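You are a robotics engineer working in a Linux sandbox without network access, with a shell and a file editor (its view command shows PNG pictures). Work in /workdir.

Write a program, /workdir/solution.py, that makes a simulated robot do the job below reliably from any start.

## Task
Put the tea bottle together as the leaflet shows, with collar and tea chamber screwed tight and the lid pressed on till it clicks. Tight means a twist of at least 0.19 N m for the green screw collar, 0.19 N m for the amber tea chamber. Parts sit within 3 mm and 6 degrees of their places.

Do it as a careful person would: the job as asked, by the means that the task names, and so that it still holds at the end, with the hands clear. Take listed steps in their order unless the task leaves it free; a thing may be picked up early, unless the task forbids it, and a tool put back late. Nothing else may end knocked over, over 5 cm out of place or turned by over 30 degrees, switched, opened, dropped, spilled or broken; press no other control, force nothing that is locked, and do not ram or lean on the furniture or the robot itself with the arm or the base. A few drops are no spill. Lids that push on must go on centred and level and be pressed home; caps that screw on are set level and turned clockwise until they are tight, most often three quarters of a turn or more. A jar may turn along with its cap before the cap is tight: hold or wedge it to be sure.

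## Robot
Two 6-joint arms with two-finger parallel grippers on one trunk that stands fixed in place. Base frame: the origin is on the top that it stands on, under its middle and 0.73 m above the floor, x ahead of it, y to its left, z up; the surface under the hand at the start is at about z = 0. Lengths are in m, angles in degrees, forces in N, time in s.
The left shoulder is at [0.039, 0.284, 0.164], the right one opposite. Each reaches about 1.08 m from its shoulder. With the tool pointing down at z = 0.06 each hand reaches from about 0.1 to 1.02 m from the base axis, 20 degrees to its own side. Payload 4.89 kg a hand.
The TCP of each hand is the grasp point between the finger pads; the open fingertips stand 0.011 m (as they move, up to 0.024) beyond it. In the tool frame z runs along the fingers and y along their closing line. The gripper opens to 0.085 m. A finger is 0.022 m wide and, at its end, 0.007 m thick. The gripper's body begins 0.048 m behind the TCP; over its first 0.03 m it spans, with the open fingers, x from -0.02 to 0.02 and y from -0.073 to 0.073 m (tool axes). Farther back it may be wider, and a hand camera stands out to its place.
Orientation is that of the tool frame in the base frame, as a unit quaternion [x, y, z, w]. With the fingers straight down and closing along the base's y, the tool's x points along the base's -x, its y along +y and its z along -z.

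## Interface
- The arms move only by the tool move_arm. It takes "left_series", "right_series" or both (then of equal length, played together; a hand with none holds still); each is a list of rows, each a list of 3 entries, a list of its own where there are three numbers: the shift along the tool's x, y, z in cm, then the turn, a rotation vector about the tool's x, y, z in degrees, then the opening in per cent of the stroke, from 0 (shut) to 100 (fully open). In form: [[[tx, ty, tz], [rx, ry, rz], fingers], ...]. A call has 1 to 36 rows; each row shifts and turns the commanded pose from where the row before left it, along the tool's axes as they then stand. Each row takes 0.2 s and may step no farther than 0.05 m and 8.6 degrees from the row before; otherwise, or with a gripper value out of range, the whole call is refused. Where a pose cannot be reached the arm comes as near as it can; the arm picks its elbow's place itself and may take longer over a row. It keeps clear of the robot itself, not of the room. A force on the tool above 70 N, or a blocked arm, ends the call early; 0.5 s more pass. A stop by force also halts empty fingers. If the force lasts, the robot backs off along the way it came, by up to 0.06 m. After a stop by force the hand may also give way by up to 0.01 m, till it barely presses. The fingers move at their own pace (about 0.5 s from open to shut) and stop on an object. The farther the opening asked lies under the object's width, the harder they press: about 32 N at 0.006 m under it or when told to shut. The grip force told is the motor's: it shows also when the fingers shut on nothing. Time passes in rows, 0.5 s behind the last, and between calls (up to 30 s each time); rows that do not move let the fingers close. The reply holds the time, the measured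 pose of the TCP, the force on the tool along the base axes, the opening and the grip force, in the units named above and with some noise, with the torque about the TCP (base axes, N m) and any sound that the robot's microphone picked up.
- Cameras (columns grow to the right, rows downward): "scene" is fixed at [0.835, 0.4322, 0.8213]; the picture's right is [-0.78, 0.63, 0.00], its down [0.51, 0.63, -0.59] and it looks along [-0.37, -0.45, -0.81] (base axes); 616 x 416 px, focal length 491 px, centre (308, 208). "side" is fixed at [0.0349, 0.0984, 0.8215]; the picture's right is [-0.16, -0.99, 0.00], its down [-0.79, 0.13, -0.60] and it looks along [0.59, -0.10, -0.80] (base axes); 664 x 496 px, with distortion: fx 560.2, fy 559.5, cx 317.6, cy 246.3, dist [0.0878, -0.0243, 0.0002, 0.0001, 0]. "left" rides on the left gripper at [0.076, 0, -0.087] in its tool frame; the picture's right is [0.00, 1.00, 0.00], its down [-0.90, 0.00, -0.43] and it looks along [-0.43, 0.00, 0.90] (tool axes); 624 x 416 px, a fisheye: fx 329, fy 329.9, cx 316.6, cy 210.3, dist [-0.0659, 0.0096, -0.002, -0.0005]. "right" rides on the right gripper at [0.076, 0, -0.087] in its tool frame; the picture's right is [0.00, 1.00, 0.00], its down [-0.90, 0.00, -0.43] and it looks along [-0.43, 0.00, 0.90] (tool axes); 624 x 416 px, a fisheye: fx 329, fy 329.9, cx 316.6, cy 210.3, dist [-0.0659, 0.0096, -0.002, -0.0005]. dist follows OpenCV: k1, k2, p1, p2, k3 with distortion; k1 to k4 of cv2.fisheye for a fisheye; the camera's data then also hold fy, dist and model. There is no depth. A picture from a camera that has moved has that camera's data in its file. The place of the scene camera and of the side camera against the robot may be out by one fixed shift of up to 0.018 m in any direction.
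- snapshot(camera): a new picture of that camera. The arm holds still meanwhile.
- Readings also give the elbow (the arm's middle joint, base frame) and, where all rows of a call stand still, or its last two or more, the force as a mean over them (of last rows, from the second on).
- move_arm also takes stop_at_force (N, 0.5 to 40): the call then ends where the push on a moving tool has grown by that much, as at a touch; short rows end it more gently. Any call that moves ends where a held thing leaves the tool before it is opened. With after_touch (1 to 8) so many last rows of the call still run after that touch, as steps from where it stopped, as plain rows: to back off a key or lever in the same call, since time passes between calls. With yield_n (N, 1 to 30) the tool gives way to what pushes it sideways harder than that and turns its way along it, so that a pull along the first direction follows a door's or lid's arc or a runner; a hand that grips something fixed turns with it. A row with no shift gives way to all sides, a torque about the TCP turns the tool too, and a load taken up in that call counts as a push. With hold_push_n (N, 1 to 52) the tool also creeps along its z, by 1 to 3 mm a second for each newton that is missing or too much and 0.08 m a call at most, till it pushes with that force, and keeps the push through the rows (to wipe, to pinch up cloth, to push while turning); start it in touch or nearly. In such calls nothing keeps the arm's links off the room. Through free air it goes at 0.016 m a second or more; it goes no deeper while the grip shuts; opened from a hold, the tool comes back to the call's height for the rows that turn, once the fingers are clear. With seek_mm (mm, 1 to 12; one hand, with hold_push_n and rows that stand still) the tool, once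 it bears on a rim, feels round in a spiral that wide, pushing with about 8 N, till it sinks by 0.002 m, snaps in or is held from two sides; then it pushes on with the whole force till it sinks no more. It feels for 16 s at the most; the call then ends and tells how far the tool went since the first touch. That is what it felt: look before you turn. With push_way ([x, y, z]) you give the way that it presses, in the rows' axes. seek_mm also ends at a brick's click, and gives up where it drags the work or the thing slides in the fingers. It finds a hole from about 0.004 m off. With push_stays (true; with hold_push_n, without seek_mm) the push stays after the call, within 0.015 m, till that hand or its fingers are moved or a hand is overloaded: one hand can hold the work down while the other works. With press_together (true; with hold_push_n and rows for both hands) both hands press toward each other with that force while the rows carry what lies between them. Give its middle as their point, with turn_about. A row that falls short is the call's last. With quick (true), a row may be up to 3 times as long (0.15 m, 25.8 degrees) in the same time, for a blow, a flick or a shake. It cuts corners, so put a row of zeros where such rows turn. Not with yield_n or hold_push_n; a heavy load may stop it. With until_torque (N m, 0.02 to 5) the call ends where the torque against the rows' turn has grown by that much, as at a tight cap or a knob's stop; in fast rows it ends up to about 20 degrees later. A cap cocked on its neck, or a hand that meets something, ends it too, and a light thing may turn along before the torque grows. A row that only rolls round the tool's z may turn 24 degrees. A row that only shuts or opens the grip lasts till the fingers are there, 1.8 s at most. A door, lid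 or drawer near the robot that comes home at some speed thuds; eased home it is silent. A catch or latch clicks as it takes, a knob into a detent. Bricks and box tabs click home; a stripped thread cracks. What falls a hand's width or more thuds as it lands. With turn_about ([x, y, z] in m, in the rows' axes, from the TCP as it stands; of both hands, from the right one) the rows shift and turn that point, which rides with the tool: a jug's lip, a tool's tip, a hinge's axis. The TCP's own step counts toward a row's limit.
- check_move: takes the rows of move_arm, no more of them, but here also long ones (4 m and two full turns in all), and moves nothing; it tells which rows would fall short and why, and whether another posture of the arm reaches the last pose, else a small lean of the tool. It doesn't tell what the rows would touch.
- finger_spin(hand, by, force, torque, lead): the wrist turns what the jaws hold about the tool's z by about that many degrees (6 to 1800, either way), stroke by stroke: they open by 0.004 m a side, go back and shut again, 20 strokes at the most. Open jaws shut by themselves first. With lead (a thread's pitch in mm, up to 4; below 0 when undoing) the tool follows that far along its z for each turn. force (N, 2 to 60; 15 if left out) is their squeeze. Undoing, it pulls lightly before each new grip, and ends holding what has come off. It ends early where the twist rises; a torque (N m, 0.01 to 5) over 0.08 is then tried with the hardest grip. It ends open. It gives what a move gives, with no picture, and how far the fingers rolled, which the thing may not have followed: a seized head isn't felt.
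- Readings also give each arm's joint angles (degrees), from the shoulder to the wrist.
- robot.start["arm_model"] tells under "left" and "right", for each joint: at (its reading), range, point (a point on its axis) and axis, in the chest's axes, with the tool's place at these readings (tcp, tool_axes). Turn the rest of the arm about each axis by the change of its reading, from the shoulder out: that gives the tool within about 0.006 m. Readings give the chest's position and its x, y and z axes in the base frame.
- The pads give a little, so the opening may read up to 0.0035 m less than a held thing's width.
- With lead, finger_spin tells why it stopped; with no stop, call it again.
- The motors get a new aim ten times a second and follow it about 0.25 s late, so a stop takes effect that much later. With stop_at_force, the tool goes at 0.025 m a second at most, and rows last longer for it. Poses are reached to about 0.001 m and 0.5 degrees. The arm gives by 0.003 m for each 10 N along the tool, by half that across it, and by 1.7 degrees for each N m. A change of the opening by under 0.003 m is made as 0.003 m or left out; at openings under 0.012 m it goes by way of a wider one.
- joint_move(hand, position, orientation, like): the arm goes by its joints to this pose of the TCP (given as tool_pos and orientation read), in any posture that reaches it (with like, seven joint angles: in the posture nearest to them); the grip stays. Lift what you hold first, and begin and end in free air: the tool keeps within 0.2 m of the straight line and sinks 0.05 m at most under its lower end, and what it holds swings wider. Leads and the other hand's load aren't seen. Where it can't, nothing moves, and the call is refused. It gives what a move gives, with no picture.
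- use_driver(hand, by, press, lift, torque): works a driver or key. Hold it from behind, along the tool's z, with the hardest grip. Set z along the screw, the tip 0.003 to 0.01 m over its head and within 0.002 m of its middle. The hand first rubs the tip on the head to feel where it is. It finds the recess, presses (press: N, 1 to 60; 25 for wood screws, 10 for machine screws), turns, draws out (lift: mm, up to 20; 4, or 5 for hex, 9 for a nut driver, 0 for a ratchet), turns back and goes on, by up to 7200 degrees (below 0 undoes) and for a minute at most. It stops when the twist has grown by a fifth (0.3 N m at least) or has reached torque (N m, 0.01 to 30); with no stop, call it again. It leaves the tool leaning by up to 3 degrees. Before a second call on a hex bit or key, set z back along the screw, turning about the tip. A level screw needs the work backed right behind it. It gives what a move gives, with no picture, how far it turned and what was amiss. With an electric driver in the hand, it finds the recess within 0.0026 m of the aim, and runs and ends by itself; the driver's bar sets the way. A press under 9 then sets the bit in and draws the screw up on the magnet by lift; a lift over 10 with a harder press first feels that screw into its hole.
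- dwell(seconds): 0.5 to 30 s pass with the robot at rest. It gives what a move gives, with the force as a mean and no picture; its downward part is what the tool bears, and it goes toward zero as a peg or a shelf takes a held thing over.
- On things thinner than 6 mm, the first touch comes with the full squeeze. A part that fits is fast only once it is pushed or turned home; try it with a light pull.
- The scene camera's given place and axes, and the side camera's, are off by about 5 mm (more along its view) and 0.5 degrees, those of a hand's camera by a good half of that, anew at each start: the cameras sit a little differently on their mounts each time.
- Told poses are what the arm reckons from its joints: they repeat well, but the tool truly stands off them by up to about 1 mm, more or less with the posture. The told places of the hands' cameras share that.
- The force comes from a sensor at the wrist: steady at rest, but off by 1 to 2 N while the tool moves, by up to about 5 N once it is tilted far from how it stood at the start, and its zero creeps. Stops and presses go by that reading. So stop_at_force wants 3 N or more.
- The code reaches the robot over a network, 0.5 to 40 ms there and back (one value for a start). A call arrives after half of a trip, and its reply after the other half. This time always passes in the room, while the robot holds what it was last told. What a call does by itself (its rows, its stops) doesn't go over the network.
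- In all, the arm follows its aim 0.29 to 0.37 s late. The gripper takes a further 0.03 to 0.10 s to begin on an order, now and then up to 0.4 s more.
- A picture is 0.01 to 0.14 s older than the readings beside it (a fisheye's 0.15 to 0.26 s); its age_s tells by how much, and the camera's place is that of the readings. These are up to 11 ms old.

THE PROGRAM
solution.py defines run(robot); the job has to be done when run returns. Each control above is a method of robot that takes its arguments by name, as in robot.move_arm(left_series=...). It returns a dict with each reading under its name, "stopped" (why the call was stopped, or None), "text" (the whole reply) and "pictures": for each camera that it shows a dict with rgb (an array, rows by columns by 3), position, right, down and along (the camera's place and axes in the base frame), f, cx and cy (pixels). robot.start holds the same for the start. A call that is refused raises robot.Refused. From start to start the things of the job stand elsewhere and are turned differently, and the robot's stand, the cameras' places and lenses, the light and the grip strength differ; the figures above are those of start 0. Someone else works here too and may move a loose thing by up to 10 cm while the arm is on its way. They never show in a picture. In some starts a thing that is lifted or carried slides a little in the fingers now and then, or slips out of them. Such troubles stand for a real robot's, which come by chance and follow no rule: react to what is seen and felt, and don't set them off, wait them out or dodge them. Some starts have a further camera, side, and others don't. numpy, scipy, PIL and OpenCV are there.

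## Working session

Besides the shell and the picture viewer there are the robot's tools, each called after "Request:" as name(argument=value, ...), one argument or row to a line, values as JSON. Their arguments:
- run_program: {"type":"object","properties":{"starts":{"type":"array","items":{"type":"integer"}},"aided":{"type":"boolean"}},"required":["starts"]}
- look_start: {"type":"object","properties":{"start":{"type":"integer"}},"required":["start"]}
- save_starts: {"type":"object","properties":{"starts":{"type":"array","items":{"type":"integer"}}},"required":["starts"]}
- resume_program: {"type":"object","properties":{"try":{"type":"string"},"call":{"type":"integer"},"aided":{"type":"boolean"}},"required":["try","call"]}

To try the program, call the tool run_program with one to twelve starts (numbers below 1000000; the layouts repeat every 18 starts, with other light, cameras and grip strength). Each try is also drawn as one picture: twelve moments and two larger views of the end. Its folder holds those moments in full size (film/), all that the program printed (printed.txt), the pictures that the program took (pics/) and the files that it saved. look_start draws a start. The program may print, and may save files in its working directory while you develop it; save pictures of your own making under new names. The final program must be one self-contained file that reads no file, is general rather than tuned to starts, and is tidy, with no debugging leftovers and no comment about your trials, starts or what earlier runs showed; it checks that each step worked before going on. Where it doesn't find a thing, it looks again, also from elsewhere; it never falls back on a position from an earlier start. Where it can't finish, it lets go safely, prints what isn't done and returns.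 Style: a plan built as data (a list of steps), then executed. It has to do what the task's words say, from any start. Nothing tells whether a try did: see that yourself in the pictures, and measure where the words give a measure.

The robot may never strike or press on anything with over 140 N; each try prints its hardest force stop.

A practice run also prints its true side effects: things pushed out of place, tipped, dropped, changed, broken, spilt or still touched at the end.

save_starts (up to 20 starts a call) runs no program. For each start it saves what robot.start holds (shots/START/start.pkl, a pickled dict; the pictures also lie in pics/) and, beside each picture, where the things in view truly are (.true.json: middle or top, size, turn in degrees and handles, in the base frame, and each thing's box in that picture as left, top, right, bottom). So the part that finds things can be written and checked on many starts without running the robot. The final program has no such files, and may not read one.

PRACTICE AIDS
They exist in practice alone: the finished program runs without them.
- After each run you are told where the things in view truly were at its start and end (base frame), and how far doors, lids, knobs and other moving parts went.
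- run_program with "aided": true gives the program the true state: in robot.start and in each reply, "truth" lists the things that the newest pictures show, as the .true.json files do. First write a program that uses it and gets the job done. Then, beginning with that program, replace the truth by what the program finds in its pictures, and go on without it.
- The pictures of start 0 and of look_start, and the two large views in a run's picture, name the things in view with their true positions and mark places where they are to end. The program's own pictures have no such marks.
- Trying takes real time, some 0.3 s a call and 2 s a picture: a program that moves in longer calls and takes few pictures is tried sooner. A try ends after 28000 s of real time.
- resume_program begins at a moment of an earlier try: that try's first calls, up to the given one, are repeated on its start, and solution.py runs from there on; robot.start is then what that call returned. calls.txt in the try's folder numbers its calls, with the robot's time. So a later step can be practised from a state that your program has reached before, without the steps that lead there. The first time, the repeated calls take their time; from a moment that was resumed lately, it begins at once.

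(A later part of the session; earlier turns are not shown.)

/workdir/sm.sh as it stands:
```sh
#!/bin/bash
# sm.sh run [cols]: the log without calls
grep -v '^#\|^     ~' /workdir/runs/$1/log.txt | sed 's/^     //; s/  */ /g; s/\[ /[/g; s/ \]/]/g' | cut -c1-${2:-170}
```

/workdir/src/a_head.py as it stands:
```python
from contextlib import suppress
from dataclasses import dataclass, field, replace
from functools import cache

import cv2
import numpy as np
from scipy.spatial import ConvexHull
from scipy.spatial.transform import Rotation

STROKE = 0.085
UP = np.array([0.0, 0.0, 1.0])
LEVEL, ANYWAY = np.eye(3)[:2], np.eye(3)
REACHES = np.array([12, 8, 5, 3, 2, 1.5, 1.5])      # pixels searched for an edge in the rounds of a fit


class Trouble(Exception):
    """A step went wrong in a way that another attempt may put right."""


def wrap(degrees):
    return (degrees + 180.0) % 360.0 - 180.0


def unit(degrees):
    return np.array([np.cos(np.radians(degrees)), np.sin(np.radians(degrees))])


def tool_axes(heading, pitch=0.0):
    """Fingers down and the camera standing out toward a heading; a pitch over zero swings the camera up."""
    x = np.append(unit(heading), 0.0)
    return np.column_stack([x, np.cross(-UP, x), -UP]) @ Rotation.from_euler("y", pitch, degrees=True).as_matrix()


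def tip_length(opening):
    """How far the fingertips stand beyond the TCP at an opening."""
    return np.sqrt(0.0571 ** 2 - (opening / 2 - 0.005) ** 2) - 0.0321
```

```bash
cd /workdir && sed -n 1,420p src/d_job.py
```

```text
# ---------------------------------------------------------------- the job

@dataclass(frozen=True)
class Grip:
    """How a standing part is taken."""
    tips: float             # height of the fingertips over the part's foot
    clear: float            # opening on the way in and out
    asked: float            # opening asked for the hold
    width: float            # opening that the part leaves
    aside: float = 0.0      # distance from the part's axis, along the closing line


GRIPS = {
    SLEEVE: Grip(0.041, 0.018, 0.0, 0.005, 0.026),      # soft, so it is pinched by its wall
    BASKET: Grip(0.054, 0.050, 0.026, 0.0335),
    RING: Grip(-0.0058, 0.048, 0.0426, 0.0413),         # on its post: from outside, barely touching
    COLLAR: Grip(0.010, 0.064, 0.043, 0.051),
    DISC: Grip(0.017, 0.030, 0.0, 0.0116),
    CHAMBER: Grip(0.031, 0.064, 0.044, 0.052),
    LID: Grip(0.005, 0.066, 0.046, 0.054),
}
FLAT_RING = Grip(0.0003, 0.004, 0.0165, 0.0165)         # off its post: spread from inside
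TURNING = {                                             # how a toppled part is taken: tips is where the pads' middle goes
    SLEEVE: Grip(0.027, 0.072, 0.030, 0.030),
    BASKET: Grip(0.031, 0.050, 0.022, 0.029),
    COLLAR: Grip(0.015, 0.066, 0.043, 0.051),
    DISC: Grip(0.001, 0.052, 0.030, 0.0374),
    CHAMBER: Grip(0.028, 0.066, 0.044, 0.052),
    LID: Grip(0.006, 0.068, 0.046, 0.054),
}
RECEIVERS = {RING: BASKET, DISC: COLLAR, CHAMBER: COLLAR, LID: CHAMBER}
PROUD = {RING: 0.009, COLLAR: 0.008, CHAMBER: 0.008, LID: 0.0015}   # how far over its seat a part rests at first
FLOORS = (0.0, 0.007)                                   # the table and a tray
RIM = 0.015                                             # the top of a tray's rim
POST = 0.0196                                           # the shoulder of the ring's post
HIGH = 0.33                                             # over everything on the table
SURE = 0.36                                             # the rating from which a part counts as seen
LOOKOUTS = (((0.29, 0.14), (0.41, 0.14)), ((0.2, 0.22), (0.52, 0.22)), ((0.35, 0.03), (0.38, 0.28)))


@dataclass
class Grasp:
    """A pose of a hand at a part."""
    grip: Grip
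    place: np.ndarray
    heading: float
    pitch: float
    cost: float = 0.0
    room: float = 0.0

    def points(self):
        return self.place + hand_points(self.grip.clear) @ tool_axes(self.heading, self.pitch).T


def level(part, floors=FLOORS):
    return [(floor + part.height / 2, UP) for floor in floors]


def toppled(part):
    """The ways in which a part may rest after a fall: (height of its middle, axis), in groups of like poses."""
    groups = [[UP], [-UP], [leaning(part.lying, heading) for heading in range(0, 360, 15)]]
    return [[(np.mean(FLOORS) + part.depth(axis), axis) for axis in axes] for axes in groups]


def agreed(views, part, rests, centre, reach):
    """The poses of a part that two views bear out, the likeliest first."""
    turns = [UP] if len(rests) > 3 else ()
    found = []
    for view in views:
        for candidate in view.candidates(part, rests, centre, reach, 6 + len(rests)):
            pose = match([view], part, candidate, LEVEL, turns, coloured=True)
            if pose.score > 0.2:
                second = max(match([other], part, pose, LEVEL, turns, coloured=True).score for other in views if other is not view)
                found.append(Pose(pose.middle, pose.axis, min(pose.score, second)))
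    return sorted((pose for pose in found if pose.score > 0.25), key=lambda pose: -pose.score)


class Job:
    def __init__(self, robot):
        self.robot = robot
        self.hands = [Hand(robot, "left"), Hand(robot, "right")]
        self.hand = self.hands[0]       # the one at work
        self.homes = {}                 # where each part was found at first
        self.poses = {}                 # where the body and each part not yet fitted were last seen
        self.lost = set()               # parts that have left the fingers and haven't been seen since
        self.placed = set()             # parts seen to sit well on the bottle
        self.driven = set()             # parts felt to be tight or heard to click
        self.fitted = [BODY]
        self.bottle = BODY
        self.carrying = None            # the part in the fingers and the grasp that it was taken with
        self.tried_headings = []

    @property
    def axis(self):
        return self.poses[BODY].xy

    def standing_bottle(self):
        return self.bottle, standing(self.bottle, self.axis, 0.0)

    def is_on_bottle(self, part):
        return self.poses[part].middle[2] > 0.06 and np.linalg.norm(self.poses[part].xy - self.axis) < 0.03

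    # ------------------------------------------------------------ getting about

    def park(self, hand):
        place = np.array([0.47, 0.29 * hand.sign, HIGH + 0.02])
        if np.linalg.norm(hand.pos - place) > 0.02:
            hand.rise(max(HIGH, hand.pos[2]))
            hand.move(place, hand.neutral(place), 0.0)

    def use(self, hand):
        """Make room for a hand."""
        for other in self.hands:
            if other is not hand:
                self.park(other)
        self.hand = hand
        return hand

    def travel(self, place, heading, pitch=0.0, hang=0.025):
        """Go to a place over the top of the bottle; hang is how far the hand or its load reaches below the TCP."""
        hand = self.hand
        if np.linalg.norm(hand.pos[:2] - place[:2]) > 0.015 or abs(hand.heading - heading) > 10:
            height = max(self.bottle.height + hang + 0.025, hand.pos[2], place[2])
            if height > hand.pos[2] + 0.003:
                hand.rise(height)
            hand.move([*place[:2], height], heading, pitch)
        hand.move(place, heading, pitch)

    def room(self, grasp, part):
        """The least gap between the hand at a part and the things round it."""
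        points = grasp.points()
        things = [(other, pose) for other, pose in self.poses.items() if other not in (part, BODY)]
        if part is not RING:
            things.append((RING, self.homes[RING]))     # its post
        if not self.is_on_bottle(part):
            things.append(self.standing_bottle())
        gap = min(0.015, points[hand_points(grasp.grip.clear)[:, 2] < -0.03, 2].min() - RIM)
        for thing, pose in things:
            low = points[points[:, 2] < pose.middle[2] + thing.depth(-pose.axis) + 0.006]
            half = pose.axis[:2] * thing.height / 2
            for centre in (pose.xy - half / 2, pose.xy + half / 2):
                distances = np.linalg.norm(low[:, :2] - centre, axis=1)
                gap = min(gap, distances.min(initial=1.0) - thing.radius - np.linalg.norm(half) / 2)
        return gap

    def overhang(self, grasp):
        """How far the hand would stand out, low down, beyond the area of the parts, where the leaflet may be."""
        points = grasp.points()
        sides = ConvexHull([pose.xy for pose in self.homes.values()]).equations
        beyond = (points[:, :2] @ sides[:, :2].T + sides[:, 2]).max(1)
        return max(0.0, (beyond - 0.06 - 0.4 * points[:, 2]).max())

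    # ------------------------------------------------------------ finding

    def survey(self, parts):
        """Find all the parts from high up."""
        views = []
        for lookouts in LOOKOUTS:
            views += self.overlook(lookouts)
            sightings = [(pose, part) for part in parts
                         for pose in agreed(views, part, level(part, self.floors(part)[-1:]), np.array([0.36, 0.0]), 0.4)]
            self.poses = {}
            for pose, part in sorted(sightings, key=lambda sighting: -sighting[0].score):
                if part not in self.poses and all(np.linalg.norm(pose.xy - other.xy) > 0.04 for other in self.poses.values()):
                    self.poses[part] = pose
            if len(self.poses) == len(parts):
                self.homes = dict(self.poses)
                return
        raise Trouble("not found: " + ", ".join(part.name for part in parts if part not in self.poses))

    def overlook(self, lookouts):
        views = []
        for hand in self.hands:
            hand.opening = STROKE
            hand.rise(max(HIGH, hand.pos[2]))
        for hand in self.hands:
            self.use(hand)
            for x, y in lookouts:
                hand.move([x, y * hand.sign, HIGH], 180.0 - 90.0 * hand.sign, 0.0)
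                views.append(hand.look())
        return views

    @staticmethod
    def floors(part):
        return {BODY: FLOORS[:1], RING: (*FLOORS, POST)}.get(part, FLOORS)

    def search(self, part, shapes=()):
        """Find a part that isn't where it was: round that place first, then all over the table."""
        if part is BODY:
            forms = [(shape, level(shape, FLOORS[:1])) for shape in shapes]
        else:
            forms = [(part, rests) for rests in ([level(part, self.floors(part))] if part is RING else toppled(part))]

        def likeliest(views, centre, reach):
            found = []
            for view in views:
                view.screens = [] if part is BODY else [self.standing_bottle()]
            for shape, rests in forms:
                for pose in agreed(views, shape, rests, centre, reach)[:5]:
                    witnesses = sorted(views, key=lambda view: -view.trace(shape, pose)[3])[:max(2, sum(
                        view.trace(shape, pose)[3] > 0.7 for view in views))]
                    freedom = (LEVEL, ()) if part is BODY else (ANYWAY, pose.frame().T[:2])
                    found.append(match(witnesses, shape, pose, *freedom, 8, coloured=True))
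            return best(pose for pose in found if all(
                np.linalg.norm(pose.xy - other.xy) > 0.025 for name, other in self.poses.items() if name is not part))

        for lookouts in (None, *LOOKOUTS):
            centre = self.poses[part].xy
            if lookouts:
                hint = likeliest(self.overlook(lookouts), np.array([0.36, 0.0]), 0.45)
                if hint.score < 0.2:
                    continue
                centre = hint.xy
            pose = likeliest(self.circle(centre), centre, 0.16)
            if pose.score > 0.3:
                self.poses[part] = pose
                self.lost.discard(part)
                return
        raise Trouble(f"the {part.name} is nowhere to be seen")

    def circle(self, centre):
        """Views of a place from three sides."""
        hand = self.use(min(self.hands, key=lambda hand: np.linalg.norm(hand.base - centre)))
        hand.opening = STROKE
        views = []
        for heading in hand.neutral(centre) + np.array([-120.0, 0.0, 120.0]):
            self.travel([*centre, 0.25], heading)
            views.append(hand.look())
        return views

    def spot(self, view, part, guess):
        """A loose part's pose in a close view, or None."""
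        view.screens = [self.standing_bottle()]
        for reach in (0.0, 0.12):
            poses = [match([view], part, pose, ANYWAY) for pose in view.candidates(part, [(guess.middle[2], guess.axis)], guess.xy, reach, 4)]
            pose = best(match([view], part, pose, ANYWAY, pose.frame().T[:2], coloured=reach > 0) for pose in poses)
            if pose.score > SURE:
                break
        else:
            return None
        floor = min(self.floors(part), key=lambda floor: abs(floor + part.height / 2 - pose.middle[2]))
        sight = pose.middle - view.eye
        flat = match([view], part, Pose(pose.middle + sight * (floor + part.height / 2 - pose.middle[2]) / sight[2]))
        return flat if pose.tilt < 12 and flat.score > 0.8 * pose.score else pose

    def spot_bottle(self, views, shapes):
        """Put the bottle's place right from some views; tells how far it was out, or None if it doesn't show."""
        guess = self.axis
        for reach in (0.0, 0.12):
            pose = best(match(views, shape, pose) for shape in shapes
                        for pose in views[0].candidates(shape, level(shape, FLOORS[:1]), guess, reach, 3))
            if pose.score > 0.28:
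                self.poses[BODY] = Pose(np.append(pose.xy, BODY.height / 2), score=pose.score)
                return np.linalg.norm(pose.xy - guess)
        return None

    def face_bottle(self, shapes, turns):
        """Close views from some sides of the bottle, which has one of some shapes."""
        hand = self.hand
        hand.opening = STROKE
        for _ in range(4):
            views = []
            for heading in hand.neutral(self.axis) + np.array(turns):
                place = [*(self.axis + 0.02 * unit(heading)), max(shape.height for shape in shapes) + 0.045]
                (hand.move if views else self.travel)(place, heading, 0.0)
                views.append(hand.look())
            error = self.spot_bottle(views, shapes)
            if error is None:
                self.search(BODY, shapes)
            elif error < 0.008:
                return views
        raise Trouble("the bottle doesn't show clearly")

    def calibrate(self, side):
        """Learn how a hand's camera sits on its mount, by looking at the body from several sides."""
        hand = self.use(self.hands[side == "right"])
        self.face_bottle([BODY], [-120.0])
        views = []
        for turn, back, height in ((-120, 0.0, 0.17), (0, 0.06, 0.19), (120, 0.0, 0.17), (60, -0.03, 0.28)):
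            heading = hand.neutral(self.axis) + turn
            hand.move([*(self.axis - back * unit(heading)), height], heading)
            views.append(hand.look())

        def body_places():
            return np.array([best(match([view], BODY, pose) for pose in view.candidates(
                BODY, level(BODY, FLOORS[:1]), self.axis, 0.0, 1)).xy for view in views])

        # a camera that sits off its told place shows the body off by a step that turns with the tool
        terms = np.vstack([np.hstack([np.eye(2), view.tool_rot[:2, :2]]) for view in views])
        place, step = np.linalg.lstsq(terms, body_places().ravel())[0].reshape(2, 2)
        mount = hand.mount - np.append(views[0].axes.T @ views[0].tool_rot[:, :2] @ step, np.zeros(3))
        for view in views:
            view.remount(mount)
        poses = {part: Pose(pose.middle.copy()) for part, pose in self.poses.items()} | {BODY: standing(BODY, place, 0.0)}
        sightings = [(view, part) for view in views for part, pose in poses.items()
                     if part is BODY or view.trace(part, pose)[3] > 0.8 and match([view], part, pose).score > SURE]
        mount = calibrate(sightings, poses, mount)
        if np.linalg.norm(body_places() - poses[BODY].xy, axis=1).max() > 0.001:
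            raise Trouble(f"the {side} camera's views of the body don't agree")
        hand.mount = mount
        self.poses.update(poses)

    # ------------------------------------------------------------ taking

    def grip_for(self, part):
        return FLAT_RING if part is RING and self.poses[part].middle[2] < POST - 0.004 else GRIPS[part]

    def grasp_at(self, part, heading, pitch, cost=0.0):
        """The grasp of a part that stands or only leans."""
        pose, grip = self.poses[part], self.grip_for(part)
        axes = tool_axes(heading, pitch)
        tips = pose.middle + pose.axis * (grip.tips - part.height / 2) + axes[:, 1] * grip.aside
        return Grasp(grip, tips - axes[:, 2] * tip_length(grip.width), heading, pitch, cost)

    def choose(self, part, grasps, hands=None):
        """Of some grasps, the one that has room, costs least and is within reach; its hand is then at work."""
        for grasp in grasps:
            grasp.room = self.room(grasp, part)
            grasp.cost += 10 * max(0.003 - grasp.room, 0.0) - grasp.room + 20 * self.overhang(grasp) ** 2
            grasp.cost += sum(0.004 for tried in self.tried_headings if abs(wrap(2 * (grasp.heading - tried))) < 50)
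        for hand in hands or sorted(self.hands, key=lambda hand: np.linalg.norm(hand.base - grasps[0].place[:2])):
            self.use(hand)
            turns = [wrap(grasp.heading - hand.neutral(grasp.place)) for grasp in grasps]
            ranked = sorted(zip(turns, grasps), key=lambda entry: entry[1].cost + 2e-5 * abs(entry[0]))
            for turn, grasp in [entry for entry in ranked if abs(entry[0]) < 165][:40]:
                heading = hand.neutral(grasp.place) + turn
                if hand.reaches([(grasp.place + height * UP, heading, grasp.pitch) for height in (0.15, 0.05, 0.0)]):
                    return replace(grasp, heading=heading)
        raise Trouble(f"the {part.name} is out of reach")

    def choose_grasp(self, part):
        pose = self.poses[part]
        if pose.tilt > 3:
            ways = [(pose.lean, -pose.tilt), (pose.lean + 180.0, pose.tilt)]
        else:
            pitches = (0.0, 14.0, 24.0) if part is DISC else (0.0, 10.0)
            ways = [(heading, pitch, 1e-4 * pitch) for heading in range(0, 360, 15) for pitch in pitches]
        return self.choose(part, [self.grasp_at(part, *way) for way in ways])

    def approach(self, part):
        """Hover over a part until two looks agree on where it is; gives the grasp for it."""
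        grasp, last = None, None
        for _ in range(12):
            if part in self.lost:
                self.search(part)
            pose = self.poses[part]
            if self.is_on_bottle(part):
                return self.choose_grasp(part)
            grasp = grasp or (self.choose_grasp(part) if pose.tilt < 25 or part is RING else None)
            if part is not RING and (grasp is None or grasp.room < 0.0):
                self.stand_up(part)
                grasp, last = None, None
                continue
            self.hand.opening = max(0.055, grasp.grip.clear)
            place = self.grasp_at(part, grasp.heading, grasp.pitch).place
            self.travel([*place[:2], pose.middle[2] + part.depth(-pose.axis) + 0.045], grasp.heading, grasp.pitch)
            seen = self.spot(self.hand.look(), part, pose)
            if seen is None:
                self.lost.add(part)
                grasp, last = None, None
                continue
            self.poses[part] = seen
            if last and np.linalg.norm(seen.middle - last.middle) < 0.002:
                return self.grasp_at(part, grasp.heading, grasp.pitch)
            if np.linalg.norm(seen.middle - pose.middle) > 0.01 or abs(seen.tilt - pose.tilt) > 4:
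                grasp = None
            last = seen if grasp else None
        raise Trouble(f"no steady sight of the {part.name}")

    def take(self, part, grasp):
        """Pick a part up; gives its pose in the tool's frame."""
        hand, grip, pose = self.hand, grasp.grip, self.poses[part]
        self.tried_headings.append(grasp.heading)
        hand.opening = grip.clear
        top = pose.middle[2] + part.depth(-pose.axis)
        above = top + 0.005 + tip_length(grip.clear) + 0.011 * abs(np.sin(np.radians(grasp.pitch)))
        self.travel([*grasp.place[:2], above], grasp.heading, grasp.pitch)
        hand.settle(grasp.place[:2], 0.0005)
        if grip is FLAT_RING:
            hand.sink(grasp.place[2] - 0.003, 3.0)
            hand.rise(hand.pos[2] + 0.0007)
        elif hand.sink(grasp.place[2], 4.0) and hand.pos[2] > grasp.place[2] + 0.003:
            raise Trouble(f"the fingers met something on their way down to the {part.name}")
        if grip is GRIPS[RING]:
            return self.coax_ring(grasp)
        hand.grip(grip.asked)
        if grip not in (FLAT_RING, TURNING[SLEEVE]) and not hand.holds(grip.width):
            raise Trouble(f"the fingers missed the {part.name}")
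        self.carrying = part, grasp
        held = hand.carried(pose)
        held.middle[1], held.axis[1] = -grip.aside, 0.0
        held.axis /= np.linalg.norm(held.axis)
        return held

    def coax_ring(self, grasp):
        """Find the opening at which the soft ring is held but not squeezed against its post, and lift it off."""
        hand, grip, rest = self.hand, GRIPS[RING], self.poses[RING]
        opening, met = grip.asked, False
        for _ in range(24):
            hand.grip(opening)
            squeeze = hand.mean_squeeze()
            if squeeze > 1.3:
                opening, met = opening + 0.0005, True
            elif squeeze < 0.2 and not met:
                opening -= 0.0003
            else:
                expected = hand.carried(rest)
                hand.shift(0.008 * UP, 0.003)
                seen = match([hand.look()], RING, hand.seen_at(expected), ANYWAY, LEVEL, 12)
                if seen.score > SURE and seen.middle[2] > rest.middle[2] + 0.0055 and seen.tilt < 4:
                    self.carrying = RING, grasp
                    return hand.carried(seen)
                hand.shift(-0.008 * UP, 0.003)
                opening -= 0.00025
            hand.grip(grip.clear)
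            if opening < 0.039:
                break
            hand.settle(grasp.place[:2], 0.0005)
```

```bash
cd /workdir && sed -n '421,$p' src/d_job.py
```

```text
        raise Trouble("the ring doesn't come off its post")

    def stand_up(self, part):
        """Move a toppled or hemmed-in part to a free place, turning it upright as far as the hand can swing."""
        pose, grip = self.poses[part], TURNING[part]
        pads = pose.middle + pose.axis * (grip.tips - part.height / 2)
        floor = max(0.0, pose.middle[2] - part.depth(pose.axis))
        grasps = []
        for heading in (pose.lean, pose.lean + 180.0) if 25 < pose.tilt < 165 else range(0, 360, 15):
            lean = np.degrees(np.arctan2(pose.axis[:2] @ unit(heading), pose.axis[2]))
            for pitch in range(-50, 61, 5):
                axes = tool_axes(heading, pitch)
                tips = pads + 0.008 * axes[:, 2]
                tips -= axes[:, 2] * max(0.0, floor + 0.003 + 0.011 * abs(axes[2, 0]) - tips[2]) / -axes[2, 2]
                if (tips - pads) @ axes[:, 2] > 0.001:
                    upright = wrap(pitch + lean)
                    cost = 1e-3 * max(upright - 50, -40 - upright, 0.0) + 5e-5 * abs(pitch)
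                    grasps.append(Grasp(grip, tips - axes[:, 2] * tip_length(grip.width), heading, pitch, cost))
        held = self.take(part, self.choose(part, grasps))
        hand = self.hand
        upright = np.degrees(np.arctan2(held.axis[0], -held.axis[2]))
        spots = [home.xy for other, home in self.homes.items() if other not in (BODY, RING) and all(
            np.linalg.norm(home.xy - there.xy) > 0.06 for name, there in self.poses.items() if name is not part)]
        releases = []
        for spot in spots or [pose.xy]:
            for heading in range(0, 360, 15):
                for pitch in np.unique(np.clip(upright - np.sign(upright) * np.arange(0, 180, 5), -55, 65)):
                    axes = tool_axes(heading, pitch)
                    place = np.append(spot, FLOORS[1] + part.depth(axes @ held.axis)) - axes @ held.middle
                    cost = 1e-3 * abs(upright - pitch) + 0.02 * np.linalg.norm(spot - pose.xy)
                    releases.append(Grasp(grip, place, heading, pitch, cost))
        hand.shift(0.03 * UP)
        self.set_down(part, self.choose(part, releases, [hand]))
        self.poses[part] = hand.seen_at(held)
        self.lost.add(part)

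    def set_down(self, part, grasp):
        hand = self.hand
        self.travel(grasp.place + 0.02 * UP, grasp.heading, grasp.pitch, 0.06)
        hand.sink(grasp.place[2] - 0.008, 3.0)
        hand.grip(grasp.grip.clear)
        self.carrying = None
        hand.shift(0.05 * UP, 0.02)

    # ------------------------------------------------------------ joining

    def measure_held(self, view, part, held):
        """The held part's pose as a view shows it."""
        hand = self.hand
        expected = hand.seen_at(held)
        view.screens = []
        steady = match([view], part, expected)
        free = best(match([view], part, Pose(expected.middle - slid * UP, expected.axis), ANYWAY, [hand.rot[:, 1]], 8)
                    for slid in (0.0, 0.004, 0.008))
        pose = steady if steady.score > 0.85 * free.score else free
        if pose.score < 0.25:
            raise Trouble(f"the {part.name} doesn't show in the fingers")
        return pose

    def line_up(self, part, held):
        """Bring a held part exactly over the bottle; gives the TCP's offset from the part's foot."""
        hand, steady = self.hand, False
        for _ in range(6):
            heading = hand.neutral(self.axis)
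            pitch = np.degrees(np.arctan2(held.axis[0], -held.axis[2]))
            offset = -tool_axes(heading, pitch) @ (held.middle - held.axis * part.height / 2)
            hang = max(offset[2], tip_length(hand.width))
            place = [*(self.axis + offset[:2] - 0.06 * unit(heading)), self.bottle.height + hang + 0.02]
            self.travel(place, heading, pitch, hang - 0.005)
            view = hand.look()
            pose = self.measure_held(view, part, held)
            held = hand.carried(pose)
            view.screens = [(part, pose)]
            error = self.spot_bottle([view], [self.bottle])
            if error is None:
                raise Trouble("the bottle isn't where it was")
            if steady and error < 0.001 and pose.tilt < 2.5:
                break
            steady = error < 0.01
        else:
            raise Trouble(f"the {part.name} doesn't line up with the bottle")
        target = self.axis
        if part in RECEIVERS:
            receiver = RECEIVERS[part]
            view.screens.append(self.standing_bottle())
            target = match([view], receiver, standing(receiver, target, receiver.seat / 1000), widest=2).xy
        offset = hand.pos - (pose.middle - pose.axis * part.height / 2)
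        hand.move([*(target + offset[:2]), hand.pos[2]])
        hand.move([*(target + offset[:2]), self.bottle.height + max(offset[2], tip_length(hand.width)) + 0.005])
        hand.settle(target + offset[:2])
        return offset

    def lower(self, part, offset):
        """Let a part that is lined up down onto the bottle, and let go."""
        hand, rest = self.hand, part.seat / 1000 + PROUD.get(part, 0.0)
        tips = tip_length(hand.width)
        if part is SLEEVE:          # the inner finger has to stay over the body; the sleeve glides the rest
            blocked = hand.sink(BODY.height + tips + 0.003, 5.0)
        elif part is RING:
            spread = hand.width < 0.03
            blocked = hand.sink((self.bottle.height if spread else part.seat / 1000) + tips + 0.001, 3.0) and hand.pos[2] - offset[2] > rest + 0.005
        else:
            touched = hand.sink(rest + offset[2] - 0.005, 4.0)
            blocked = not touched or hand.pos[2] - offset[2] > rest + 0.003
        if blocked:
            hand.shift(0.01 * UP)
            return False
        hand.grip(FLAT_RING.clear if part is RING and spread else GRIPS[part].clear)
        self.lose(part)
        hand.shift(0.015 * UP)
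        return True

    def put(self, part):
        """Fetch a part and set it in its place on the bottle."""
        held = self.take(part, self.approach(part))
        for _ in range(3):
            if self.lower(part, self.line_up(part, held)):
                return
        raise Trouble(f"the {part.name} doesn't go onto the bottle")

    def inspect(self, part, foot):
        """Look for a part on the bottle with its foot near a height; gives how far it is aside, over that and tilted."""
        whole = assembly([*self.fitted, replace(part, seat=1000 * foot)])
        views = self.face_bottle([whole, self.bottle], [-50.0, 50.0])
        for view in views:
            view.screens = [self.standing_bottle()]
        middle = standing(part, self.axis, foot).middle
        for axes, heights in (([UP], (0.0, 0.005, 0.01)), ([leaning(tilt, heading) for tilt in (10, 25) for heading in range(0, 360, 60)], (-0.004, 0.004, 0.012))):
            pose = best(match(views, part, Pose(middle + over * UP, axis), ANYWAY, LEVEL, 8, coloured=part is RING)
                        for axis in axes for over in heights)
            if pose.score > 0.4:
                break
        if pose.score < 0.3:
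            self.placed.discard(part)
            self.lose(part)
            raise Trouble(f"the {part.name} isn't on the bottle")
        self.poses[part] = pose
        self.lost.discard(part)
        return np.linalg.norm(pose.xy - self.axis), pose.middle[2] - middle[2], pose.tilt

    def in_place(self, part):
        """Whether a part sits on the bottle as it should before it is driven home."""
        if np.linalg.norm(self.poses[part].xy - self.axis) > 0.08:
            return False
        aside, over, tilt = self.inspect(part, part.seat / 1000 + PROUD.get(part, 0.0))
        if part is RING:
            good = aside < 0.012 and tilt < 35
        else:
            good = aside < 0.0025 and abs(over) < 0.0025 and tilt < (2.5 if len(self.tried_headings) < 3 else 4.5)
        if good:
            self.tried_headings = []
            self.placed.add(part)
            if part not in PROUD:
                self.fit(part)
        return good

    def is_home(self, part):
        """Whether a part is down on its seat and was driven there."""
        aside, over, tilt = self.inspect(part, part.seat / 1000)
        if part is not RING and (aside > 0.003 or tilt > 4.5):
            self.placed.discard(part)
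        elif over < 0.0025 and tilt < 4.5 and (part is RING or part in self.driven):
            self.fit(part)
        return part in self.fitted

    def fit(self, part):
        del self.poses[part]
        self.fitted.append(part)
        self.bottle = assembly(self.fitted)

    def lose(self, part):
        """Note that a part has left the fingers where the hand is."""
        self.carrying = None
        self.poses[part] = Pose(np.append(self.hand.pos[:2], 0.0))
        self.lost.add(part)

    def let_go(self):
        """Get the hand empty and clear after a mishap."""
        hand = self.hand
        if self.carrying and not hand.dropped:
            return self.set_down(*self.carrying)
        if self.carrying:
            self.lose(self.carrying[0])
        if hand.squeeze > 5.0:
            hand.grip(hand.width + 0.012)
        hand.shift(0.04 * UP)

    def regrip(self, part, foot, turn, tips, asked):
        """Take hold of a part on the bottle afresh, with the wrist wound back; gives the height of its foot."""
        hand, width = self.hand, GRIPS[part].width
        hand.opening = GRIPS[part].clear
        heading = hand.neutral(self.axis) + turn
        above = [*self.axis, foot + max(tips + 0.012, part.height - 0.02) + tip_length(width)]
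        hand.move([*self.axis, max(hand.pos[2], above[2])])
        hand.roll(hand.heading - heading)
        hand.move(above, heading, 0.0)
        pose = match([hand.look()], part, standing(part, self.axis, foot), ANYWAY, widest=8)
        if pose.score < 0.25:
            raise Trouble(f"the {part.name} doesn't show on the bottle")
        self.poses[BODY] = standing(BODY, pose.xy, 0.0)
        hand.settle(pose.xy, 0.0005)
        hand.sink(foot + tips + tip_length(width), 6.0)
        hand.grip(asked)
        return pose.middle[2] - part.height / 2

    def screw(self, part):
        """Run a part down its thread, then tighten it with the bottle pressed onto the table so that it can't turn along."""
        hand, grip, seat = self.hand, GRIPS[part], part.seat / 1000
        foot, torque = seat + PROUD[part], 0.12
        for _ in range(6):
            foot = self.regrip(part, foot, 155.0, grip.tips, grip.asked)
            begin = hand.pos[2]
            hand.roll(310.0, 12.0, hold_push_n=14.0, until_torque=torque)
            snug = "torque" in (hand.stopped or "")
            foot = max(seat, foot + hand.pos[2] - begin)
            self.poses[BODY] = standing(BODY, hand.pos[:2], 0.0)
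            hand.grip(grip.clear)
            hand.shift(0.012 * UP)
            if snug and foot < seat + 0.0025:
                break
            torque += 0.03 * snug
        shoulder = part.tubes[0][3] / 1000 + (0.002 if part is COLLAR else 0.0)
        self.regrip(part, seat, 60.0, shoulder + 0.001, 0.03)
        hand.push(36.0, 10)
        hand.roll(70.0, 2.0, hold_push_n=36.0, until_torque=0.36)
        if "torque" in (hand.stopped or ""):
            self.driven.add(part)
        hand.grip(grip.clear)
        hand.shift(0.02 * UP)

    def ease_down(self, part):
        """Push the ring down the basket's neck with the fingertips, from two sides; if it hangs askew, gather it first."""
        hand, pose, seat = self.hand, self.poses[part], part.seat / 1000
        above = self.bottle.height + 0.035
        askew = np.linalg.norm(pose.xy - self.axis) > 0.0015 or pose.tilt > 15
        for gather, turn in [(True, 45.0), (True, -45.0)] * bool(askew) + [(False, -45.0), (False, 45.0)]:
            hand.opening = 0.068 if gather else 0.0362
            hand.move([*self.axis, above], hand.neutral(self.axis) + turn)
            hand.settle(self.axis, 0.0005)
            if gather:
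                hand.sink(seat + 0.002 + tip_length(0.042), 4.0)
                hand.grip(0.0425)
                hand.grip(0.055)
            else:
                hand.sink(seat + part.height + tip_length(hand.opening) - 0.007, 15.0)
            hand.rise(above)

    def press(self, part):
        """Press the lid in its middle until it clicks."""
        hand, top = self.hand, part.seat / 1000 + PROUD[part] + part.height
        hand.opening = 0.0
        hand.move([*self.axis, top + 0.045])
        hand.grip(0.0)
        hand.move([*self.axis, top + tip_length(0.0) + 0.006])
        hand.settle(self.axis, 0.0006)
        hand.sink(top + tip_length(0.0) - 0.004, 4.0)
        for force in (20.0, 32.0, 42.0, 52.0):
            hand.push(force)
            if "snap" in hand.text or "click" in hand.text:
                self.driven.add(part)
                break
        hand.shift(0.03 * UP)


@dataclass(frozen=True)
class Step:
    title: str
    action: str             # the job's method that does it
    subject: object
    check: str = ""         # the job's method that looks whether it worked, unless the action sees that itself


PLAN = [
    Step("find the parts", "survey", PARTS),
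    Step("calibrate the left camera", "calibrate", "left"),
    Step("calibrate the right camera", "calibrate", "right"),
    Step("slide the sleeve onto the body", "put", SLEEVE, "in_place"),
    Step("hang the basket in the body", "put", BASKET, "in_place"),
    Step("lay the ring on the basket", "put", RING, "in_place"),
    Step("push the ring down", "ease_down", RING, "is_home"),
    Step("set the collar on the body", "put", COLLAR, "in_place"),
    Step("screw the collar tight", "screw", COLLAR, "is_home"),
    Step("lay the disc in the collar", "put", DISC, "in_place"),
    Step("set the chamber on the collar", "put", CHAMBER, "in_place"),
    Step("screw the chamber tight", "screw", CHAMBER, "is_home"),
    Step("set the lid on the chamber", "put", LID, "in_place"),
    Step("press the lid home", "press", LID, "is_home"),
]
ATTEMPTS = 6


def attempt(job, step, method):
    """Call one of a step's methods; after a mishap the hand lets go and backs away."""
    try:
        return getattr(job, method)(step.subject) in (None, True)
    except (Trouble, job.robot.Refused) as trouble:
        print(f"{step.title}: {trouble}")
    for _ in range(3):
        with suppress(Trouble, job.robot.Refused):
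            job.let_go()
            break
    return False


def perform(job, step):
    worked = attempt(job, step, step.action)
    return attempt(job, step, step.check) if step.check else worked


def run(robot):
    job, index, attempts = Job(robot), 0, [0] * len(PLAN)
    while index < len(PLAN) and attempts[index] < ATTEMPTS:
        step = PLAN[index]
        attempts[index] += 1
        if perform(job, step):
            index += 1
        elif step.check == "is_home" and step.subject not in job.placed:
            index -= 1
    for hand in job.hands:
        with suppress(Trouble, robot.Refused):
            job.park(hand)
    left = [step.title for step in PLAN[index:]]
    print("not done: " + "; ".join(left) if left else "the bottle is put together")
```

```bash
cd /workdir && ./sm.sh 028_start8 150 | tail -n 110; cat dev/data.py dev/ed.py
```

```text
-- take chamber
-- line_up chamber
> measure_held chamber [241.1 42.4 222.4] tilt 0.1 sc 0.46 ERR [1.1 0.4 2.4] ttilt 0
> spot_bottle 0.5 [205.1 -4.1 62.5] tilt 0.0 sc 0.48 ERR [1.1 0.9 -0.5] ttilt 0
> measure_held chamber [240.6 44.5 220.9] tilt 0.4 sc 0.45 ERR [0.6 0.5 1.9] ttilt 0
> spot_bottle 0.3 [204.9 -3.8 62.5] tilt 0.0 sc 0.48 ERR [0.9 1.2 -0.5] ttilt 0
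> line_up chamber [0.4 0.5 48.8]
-- lower chamber
-- inspect chamber
> spot_bottle 0.7 [205.2 -4.5 62.5] tilt 0.0 sc 0.41 ERR [1.2 1.5 -0.5] ttilt 0
> inspect chamber [205.1 -5. 181.7] tilt 0.0 sc 0.48 ERR [1.1 1. 2.7] ttilt 0 | 0.5 2.8
===== put chamber
-- approach chamber
> choose chamber right h240 p0 room 15.0 at [205. -5. 204.]
-- take chamber
-- line_up chamber
> measure_held chamber [241.5 44.1 220.5] tilt 0.1 sc 0.43 ERR [1.5 1.1 2.5] ttilt 0
> spot_bottle 3.2 [203.8 -1.6 62.5] tilt 0.0 sc 0.48 ERR [0.8 1.4 -0.5] ttilt 0
> measure_held chamber [239.2 46.8 221.1] tilt 0.1 sc 0.44 ERR [1.2 0.8 2.1] ttilt 0
> spot_bottle 0.3 [203.8 -1.3 62.5] tilt 0.0 sc 0.48 ERR [0.8 1.7 -0.5] ttilt 0
> line_up chamber [0.1 0.2 51.9]
-- lower chamber
-- inspect chamber
> spot_bottle 1.0 [204.2 -2.3 62.5] tilt 0.0 sc 0.40 ERR [1.2 0.7 -0.5] ttilt 0
> inspect chamber [203.7 -2.4 182.1] tilt 0.2 sc 0.46 ERR [0.7 0.6 3.1] ttilt 0 | 0.5 3.2
===== put chamber
-- approach chamber
> choose chamber right h270 p0 room 15.0 at [204. -2. 204.]
-- take chamber
-- line_up chamber
> measure_held chamber [240.4 46.3 220.7] tilt 0.2 sc 0.41 ERR [1.4 0.3 2.7] ttilt 0
> spot_bottle 1.1 [203.8 -1.2 62.5] tilt 0.0 sc 0.47 ERR [0.8 1.8 -0.5] ttilt 0
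> measure_held chamber [239.2 47. 220.6] tilt 0.1 sc 0.42 ERR [1.2 1. 2.6] ttilt 0
> spot_bottle 0.5 [203.3 -1. 62.5] tilt 0.0 sc 0.48 ERR [0.3 2. -0.5] ttilt 0
> line_up chamber [-0.5 -0.3 52.4]
-- lower chamber
-- line_up chamber
> measure_held chamber [239.4 47.6 221.2] tilt 0.3 sc 0.41 ERR [0.4 0.6 3.2] ttilt 0
> spot_bottle 1.1 [202.2 -1.1 62.5] tilt 0.0 sc 0.49 ERR [0.2 1.9 -0.5] ttilt 0
> measure_held chamber [237. 47.4 220.] tilt 0.3 sc 0.43 ERR [1. 0.4 3.] ttilt 1
> spot_bottle 0.2 [202.4 -1.3 62.5] tilt 0.0 sc 0.50 ERR [0.4 1.7 -0.5] ttilt 0
> line_up chamber [-0.3 0.2 52.4]
-- lower chamber
-- line_up chamber
> measure_held chamber [238.8 47.6 221.3] tilt 0.1 sc 0.43 ERR [0.8 0.6 3.3] ttilt 0
> spot_bottle 2.0 [200.5 -0.6 62.5] tilt 0.0 sc 0.47 ERR [0.5 1.4 -0.5] ttilt 0
> measure_held chamber [235.3 47.6 216.6] tilt 0.3 sc 0.46 ERR [1.3 0.6 2.6] ttilt 0
> spot_bottle 0.5 [200.6 -1.1 62.5] tilt 0.0 sc 0.45 ERR [0.6 0.9 -0.5] ttilt 0
> line_up chamber [-0.9 -0.5 56.8]
-- lower chamber
-- inspect chamber
> spot_bottle 0.9 [200.4 -1.9 62.5] tilt 0.0 sc 0.41 ERR [1.4 1.1 -0.5] ttilt 0
> inspect chamber [200.3 -2.4 181.6] tilt 0.1 sc 0.47 ERR [1.3 0.6 2.6] ttilt 0 | 0.4 2.7
===== put chamber
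-- approach chamber
> choose chamber right h180 p0 room 15.0 at [200. -2. 204.]
-- take chamber
-- line_up chamber
> measure_held chamber [235.8 47.1 220.4] tilt 0.1 sc 0.45 ERR [0.8 1.1 2.4] ttilt 0
> spot_bottle 0.5 [199.9 -1.6 62.5] tilt 0.0 sc 0.47 ERR [0.9 1.4 -0.5] ttilt 0
> measure_held chamber [235.6 46.4 221.2] tilt 0.1 sc 0.46 ERR [1.6 1.4 2.2] ttilt 0
> spot_bottle 0.3 [200.1 -1.4 62.5] tilt 0.0 sc 0.47 ERR [1.1 1.6 -0.5] ttilt 0
> line_up chamber [-0.3 -0.1 52.2]
-- lower chamber
-- inspect chamber
> spot_bottle 1.3 [201. -2.4 62.5] tilt 0.0 sc 0.40 ERR [1. 0.6 -0.5] ttilt 0
> inspect chamber [200.5 -2.4 181.9] tilt 0.1 sc 0.47 ERR [0.5 0.6 2.9] ttilt 0 | 0.5 3.0
===== put chamber
-- approach chamber
> choose chamber right h300 p0 room 15.0 at [200. -2. 204.]
-- take chamber
-- line_up chamber
> measure_held chamber [237.2 46.2 220.8] tilt 0.3 sc 0.45 ERR [1.2 0.2 2.8] ttilt 0
> spot_bottle 1.1 [200.1 -1.7 62.5] tilt 0.0 sc 0.48 ERR [1.1 1.3 -0.5] ttilt 0
> measure_held chamber [235.2 47.3 220.6] tilt 0.3 sc 0.44 ERR [1.2 0.3 2.6] ttilt 0
> spot_bottle 0.3 [200.2 -2. 62.5] tilt 0.0 sc 0.44 ERR [1.2 1. -0.5] ttilt 0
> line_up chamber [-0.6 -0.5 52.3]
-- lower chamber
-- line_up chamber
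> measure_held chamber [237.1 47. 221.5] tilt 0.1 sc 0.44 ERR [1.1 1. 2.5] ttilt 1
> spot_bottle 1.6 [198.5 -1.8 62.5] tilt 0.0 sc 0.46 ERR [0.5 1.2 -0.5] ttilt 0
> measure_held chamber [233.3 46.8 220.3] tilt 0.1 sc 0.43 ERR [1.3 0.8 2.3] ttilt 1
> spot_bottle 1.1 [198.9 -2.8 62.5] tilt 0.0 sc 0.44 ERR [0.9 0.2 -0.5] ttilt 0
> measure_held chamber [234.4 46. 221.3] tilt 0.4 sc 0.43 ERR [1.4 -0. 3.3] ttilt 1
> spot_bottle 0.9 [198.6 -2. 62.5] tilt 0.0 sc 0.47 ERR [0.6 1. -0.5] ttilt 0
> line_up chamber [-0.2 0.3 52.3]
-- lower chamber
-- line_up chamber
> measure_held chamber [234.6 46.4 221.] tilt 0.1 sc 0.44 ERR [0.6 0.4 3.] ttilt 0
> spot_bottle 1.9 [197.2 -3.3 62.5] tilt 0.0 sc 0.46 ERR [0.2 1.7 -0.5] ttilt 0
> measure_held chamber [232.8 45.3 220.9] tilt 0.1 sc 0.44 ERR [0.8 0.3 2.9] ttilt 0
> spot_bottle 0.2 [197.3 -3.2 62.5] tilt 0.0 sc 0.47 ERR [0.3 1.8 -0.5] ttilt 0
> line_up chamber [-0.3 -0.3 52.3]
-- lower chamber
PRINT set the chamber on the collar: the chamber doesn't go onto the bottle
-- let_go 
-- set_down chamber
-- inspect chamber
> spot_bottle 3.2 [199.4 -5.6 62.5] tilt 0.0 sc 0.44 ERR [1.4 0.4 -0.5] ttilt 0
PRINT set the chamber on the collar: the chamber isn't on the bottle
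-- let_go 
===== put chamber
-- approach chamber
-- search chamber
> search chamber [27.6 79.4 26.6] tilt 89.3 sc 0.41 ERR [-0.4 -0.6 0.6] ttilt 90
-- stand_up chamber
PRINT set the chamber on the collar: the chamber is out of reach
-- let_go 
PRINT not done: set the chamber on the collar; screw the chamber tight; set the lid on the chamber; press the lid home
cpu 96
import os; os.environ["OMP_NUM_THREADS"]="1"; os.environ["OPENBLAS_NUM_THREADS"]="1"
import sys,pickle,glob,os,numpy as np,cv2
sys.path.insert(0,'/workdir/dev')
from sheet import sheet
np.set_printoptions(precision=2,suppress=True,linewidth=200)
exec(''.join(open('/workdir/src/'+f).read() for f in ('a_head.py','b_see.py','c_hand.py','d_job.py')))
P={p.name:p for p in PARTS}
XY=np.eye(3)[:2]; XYZ=np.eye(3)
def load(run):
    S=pickle.load(open(f'/workdir/runs/{run}/shots.pkl','rb'))
    for i,s in enumerate(S): s['run']=run; s['i']=i
    return S
def rgb(s): return cv2.imdecode(s['png'],1)
def view(s,mount=np.zeros(6)):
    d=dict(s); d['rgb']=rgb(s); return View(d,*s['tool'],s['width'],mount)
def true(s,n): return Pose(np.array(s['truth'][n]['centre'],float))
def draw(v,items,size=75,scale=3,centre=None):
    c=v.project((items[0][1].middle if centre is None else centre)[None])[0]; o=c-size
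    M=np.array([[scale,0,-o[0]*scale],[0,scale,-o[1]*scale]])
    im=cv2.warpAffine(v.picture['rgb'],M,(int(2*size*scale),)*2,flags=cv2.INTER_CUBIC)
    for part,pose in items:
        if part is None: continue
        for p in v.trace(part,pose,3)[1]: cv2.circle(im,tuple(int(round(x)) for x in (p-o)*scale),1,(255,0,255),-1)
    return im
RUNS=['016_start3']+['018_start%d'%k for k in range(100,108)]
ZMID=dict(body=62.5,sleeve=34.65,basket=38.6,ring=21.3,collar=28,disc=22.25,chamber=36.9,lid=14.95)
MOUNTS=pickle.load(open("mounts.pkl","rb"))
def unmoved(S,s,n):
    t0=next(x['truth'][n] for x in S if n in x['truth'])
    return n in s['truth'] and s['truth'][n]['centre']==t0['centre'] and s['truth'][n]['tilt']==0
def gather(S,hand):
    sight=[];poses={}
    for s in S:
        if s['cam']!=hand or not (s['tag']=='calib' or s['tag'].startswith('pick') or s['tag']=='place sleeve'): continue
        v=view(s); v.s=s
        for n,part in P.items():
            if not unmoved(S,s,n): continue
            if n=='body' and not unmoved(S,s,'sleeve') and s['tag']!='place sleeve': continue
            p=true(s,n); p.middle[2]=ZMID[n]/1000
            if np.linalg.norm(p.middle-v.eye)>0.42 or v.trace(part,p)[3]<0.8: continue
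            poses.setdefault(part,p); sight.append((v,part))
    return sight,poses
def mounts(run):
    st=pickle.load(open(f'/workdir/runs/{run}/states.pkl','rb'))[-1]
    return dict(left=np.array(st['mounts'][0]),right=np.array(st['mounts'][1]))
def views(run,tag):
    M=mounts(run); out=[]
    for s in load(run):
        if s['tag']==tag: v=view(s,M[s['cam']]); v.s=s; out.append(v)
    return out
class F:
    def __init__(s,p): s.p='/workdir/src/'+p; s.s=open(s.p).read()
    def rep(s,a,b,all=False):
        assert s.s.count(a)>=1,a
        assert all or s.s.count(a)==1,('many',a)
        s.s=s.s.replace(a,b); open(s.p,'w').write(s.s); return s
    def span(s,a,b,new):
        i=s.s.index(a); j=s.s.index(b,i+1) if b else len(s.s)
        s.s=s.s[:i]+new+s.s[j:]; open(s.p,'w').write(s.s); return s
```

```bash
cd /workdir && grep -n 'put lid' runs/028_start5/log.txt | head -3; sed -n '/===== put lid/,$p' runs/028_start5/log.txt | cut -c1-170 | head -70
```

```text
605:===== put lid
651:===== put lid
872:===== put lid
===== put lid
-- approach lid
     > choose lid left h165 p0 room 15.0 at [457. 166.  33.]
#455 t651 L n1 | 471.0 -45.2 250.4 h196 l0.3 F[-1.4,-0.9,-1.7] T-0.01 c66.0 w66.4 g0.1 
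#456 t653 L n8 | 457.2 166.8 250.0 h165 l0.3 F[-1.5,-1.1,-1.0] T0.00 c66.0 w66.4 g0.0 
#457 t656 L n7 | 457.0 165.5 67.8 h165 l0.2 F[-1.1,-0.7,-0.5] T0.01 c66.0 w66.4 g0.1 
#459 snap left [71] approach lid
     > spot lid [459.7 164.1  15. ] tilt 0.0 sc 0.63 ERR [ 0.7 -0.9 -0. ] ttilt 0
#460 t658 L n1 | 459.9 164.3 67.8 h165 l0.2 F[-1.3,-0.7,-1.0] T0.01 c66.0 w66.4 g0.1 
#462 snap left [72] approach lid
     > spot lid [459.9 163.8  15. ] tilt 0.0 sc 0.61 ERR [ 0.9 -1.2 -0. ] ttilt 0
-- take lid
#463 t660 L n1 | 459.8 163.5 45.8 h165 l0.2 F[-0.9,-0.7,-0.9] T0.01 c66.0 w66.4 g0.2 
#464 t661 L n3 saf=4.0| 459.8 163.7 32.2 h165 l0.2 F[-1.5,-1.2,-0.7] T0.00 c66.0 w66.4 g0.1 
#465 t663 L n3 | 459.8 163.6 32.9 h165 l0.2 F[-1.1,-0.4,1.9] T0.02 c46.0 w53.6 g23.3 
-- line_up lid
#466 t665 L n8 | 460.7 164.2 246.1 h165 l0.2 F[-1.1,-0.8,-1.7] T-0.01 c46.0 w53.1 g23.0 
     ~ lid [0.459,0.164,0.223] tilt 0 yaw 102.0
#467 t668 L n9 | 544.1 -74.2 245.7 h146 l0.3 F[-1.5,-0.3,-1.2] T0.00 c46.0 w53.1 g23.1 
     ~ lid [0.543,-0.074,0.223] tilt 0 yaw 83.0
#468 t669 L n1 | 543.3 -72.4 246.9 h146 l0.4 F[-1.3,-0.8,-0.9] T0.00 c46.0 w53.1 g22.9 
     ~ lid [0.542,-0.072,0.225] tilt 0 yaw 83.0
#470 snap left [73] line_up lid
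     > measure_held lid [542.8 -72.7 225.7] tilt 0.3 sc 0.66 ERR [ 0.8 -0.7  1.7] ttilt 0
     > spot_bottle  0.2 [494.  -39.6  62.5] tilt 0.0 sc 0.54 ERR [ 1.  -0.6 -0.5] ttilt 0
#471 t671 L n1 | 543.7 -73.9 250.1 h146 l0.3 F[-1.2,-0.4,-1.3] T-0.01 c46.0 w53.1 g23.4 
     ~ lid [0.542,-0.073,0.228] tilt 0 yaw 83.0
#473 snap left [74] line_up lid
     > measure_held lid [543.1 -73.8 228.9] tilt 0.3 sc 0.64 ERR [ 1.1 -0.8  0.9] ttilt 0
     > spot_bottle  0.2 [493.7 -39.6  62.5] tilt 0.0 sc 0.53 ERR [ 0.7 -0.6 -0.5] ttilt 0
#474 t673 L n4 | 494.2 -39.5 249.8 h146 l0.5 F[-1.5,-1.1,-1.4] T0.02 c46.0 w46.4 g0.0 r4: the held thing left the tool
     ~ lid [0.533,-0.116,0.015] tilt 163 yaw -56.0
PRINT set the lid on the chamber: a part slipped out of the fingers
-- let_go 
#475 t675 L n4 | 493.9 -39.5 290.1 h146 l0.4 F[-0.7,-0.5,-1.2] T-0.01 c46.0 w46.4 g0.0 heard: thud
     ~ lid [0.591,-0.136,0.008] tilt 180 yaw -32.0
-- inspect lid
#476 t677 L n9 | 492.3 -19.9 289.6 h96 l0.5 F[-1.3,-1.1,-1.0] T0.00 c85.0 w85.3 g0.0 
#477 t678 L n1 | 491.2 -19.5 255.8 h96 l0.2 F[-0.9,-0.4,-0.9] T0.01 c85.0 w85.3 g0.1 
#479 snap left [75] inspect lid
#480 t683 L n16 | 475.2 -44.7 255.5 h196 l0.4 F[-1.2,-0.6,-1.3] T0.00 c85.0 w85.3 g0.0 
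#482 snap left [76] inspect lid
     > spot_bottle  0.5 [494.  -39.2  62.5] tilt 0.0 sc 0.49 ERR [ 1.  -0.2 -0.5] ttilt 0
PRINT set the lid on the chamber: the lid isn't on the bottle
-- let_go 
#483 t686 L n1 | 474.9 -44.5 295.3 h196 l0.3 F[-1.3,-1.1,-1.4] T-0.01 c85.0 w85.3 g0.1 
===== put lid
-- approach lid
-- search lid
#484 t687 L n1 | 474.8 -44.9 330.1 h196 l0.2 F[-1.1,-1.0,-1.0] T0.00 c85.0 w85.3 g0.0 
#485 t690 L n11 | 470.4 290.2 349.8 h180 l0.3 F[-1.2,-0.8,-1.2] T0.00 c85.0 w85.3 g0.1 
#486 t694 R n15 | 474.3 -44.4 350.8 h88 l0.2 F[0.1,0.0,0.6] T0.00 c85.0 w85.3 g0.0 
#487 t696 R n5 | 475.8 -44.9 250.4 h88 l0.2 F[0.0,0.2,0.9] T0.02 c85.0 w85.3 g0.0 
#489 snap right [77] search lid
#490 t701 R n18 | 475.6 -45.0 250.0 h208 l0.4 F[0.1,0.3,0.3] T0.00 c85.0 w85.3 g0.1 
#491 t702 R n1 | 475.3 -43.8 250.0 h208 l0.4 F[0.0,0.4,0.4] T0.00 c85.0 w85.3 g0.0 
#493 snap right [78] search lid
#494 t707 R n19 | 475.3 -44.2 252.1 h328 l0.3 F[0.2,0.0,0.2] T-0.01 c85.0 w85.3 g0.0 
#495 t708 R n1 | 475.5 -43.9 250.1 h329 l0.2 F[0.2,0.2,0.7] T0.00 c85.0 w85.3 g0.1 
#497 snap right [79] search lid
     > search lid [ 590.  -135.2    9.5] tilt 178.8 sc 0.59 ERR [-1.   0.8  1.5] ttilt 180
-- stand_up lid
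     > choose lid right h225 p-35 room 15.0 at [ 582. -143.   27.]
-- take lid
#499 t722 R n17 | 582.3 -143.8 251.1 h225 l35.1 F[-0.6,0.7,1.7] T-0.09 c68.0 w68.5 g0.1 
#500 t724 R n8 | 582.0 -143.2 45.7 h225 l35.0 F[-0.7,0.2,1.9] T-0.06 c68.0 w68.5 g0.0 
#501 t725 R n4 saf=4.0| 581.8 -143.1 27.2 h225 l35.0 F[-0.6,0.2,2.0] T-0.05 c68.0 w68.5 g0.0 
#502 t728 R n3 | 581.8 -143.2 27.3 h225 l34.6 F[-0.3,0.3,2.0] T-0.05 c46.0 w52.5 g23.5 
#503 t729 R n1 | 581.9 -143.1 57.5 h225 l34.8 F[-0.5,0.4,0.5] T-0.08 c46.0 w52.5 g22.9 
     ~ lid [0.591,-0.135,0.038] tilt 180 yaw -31.0
```

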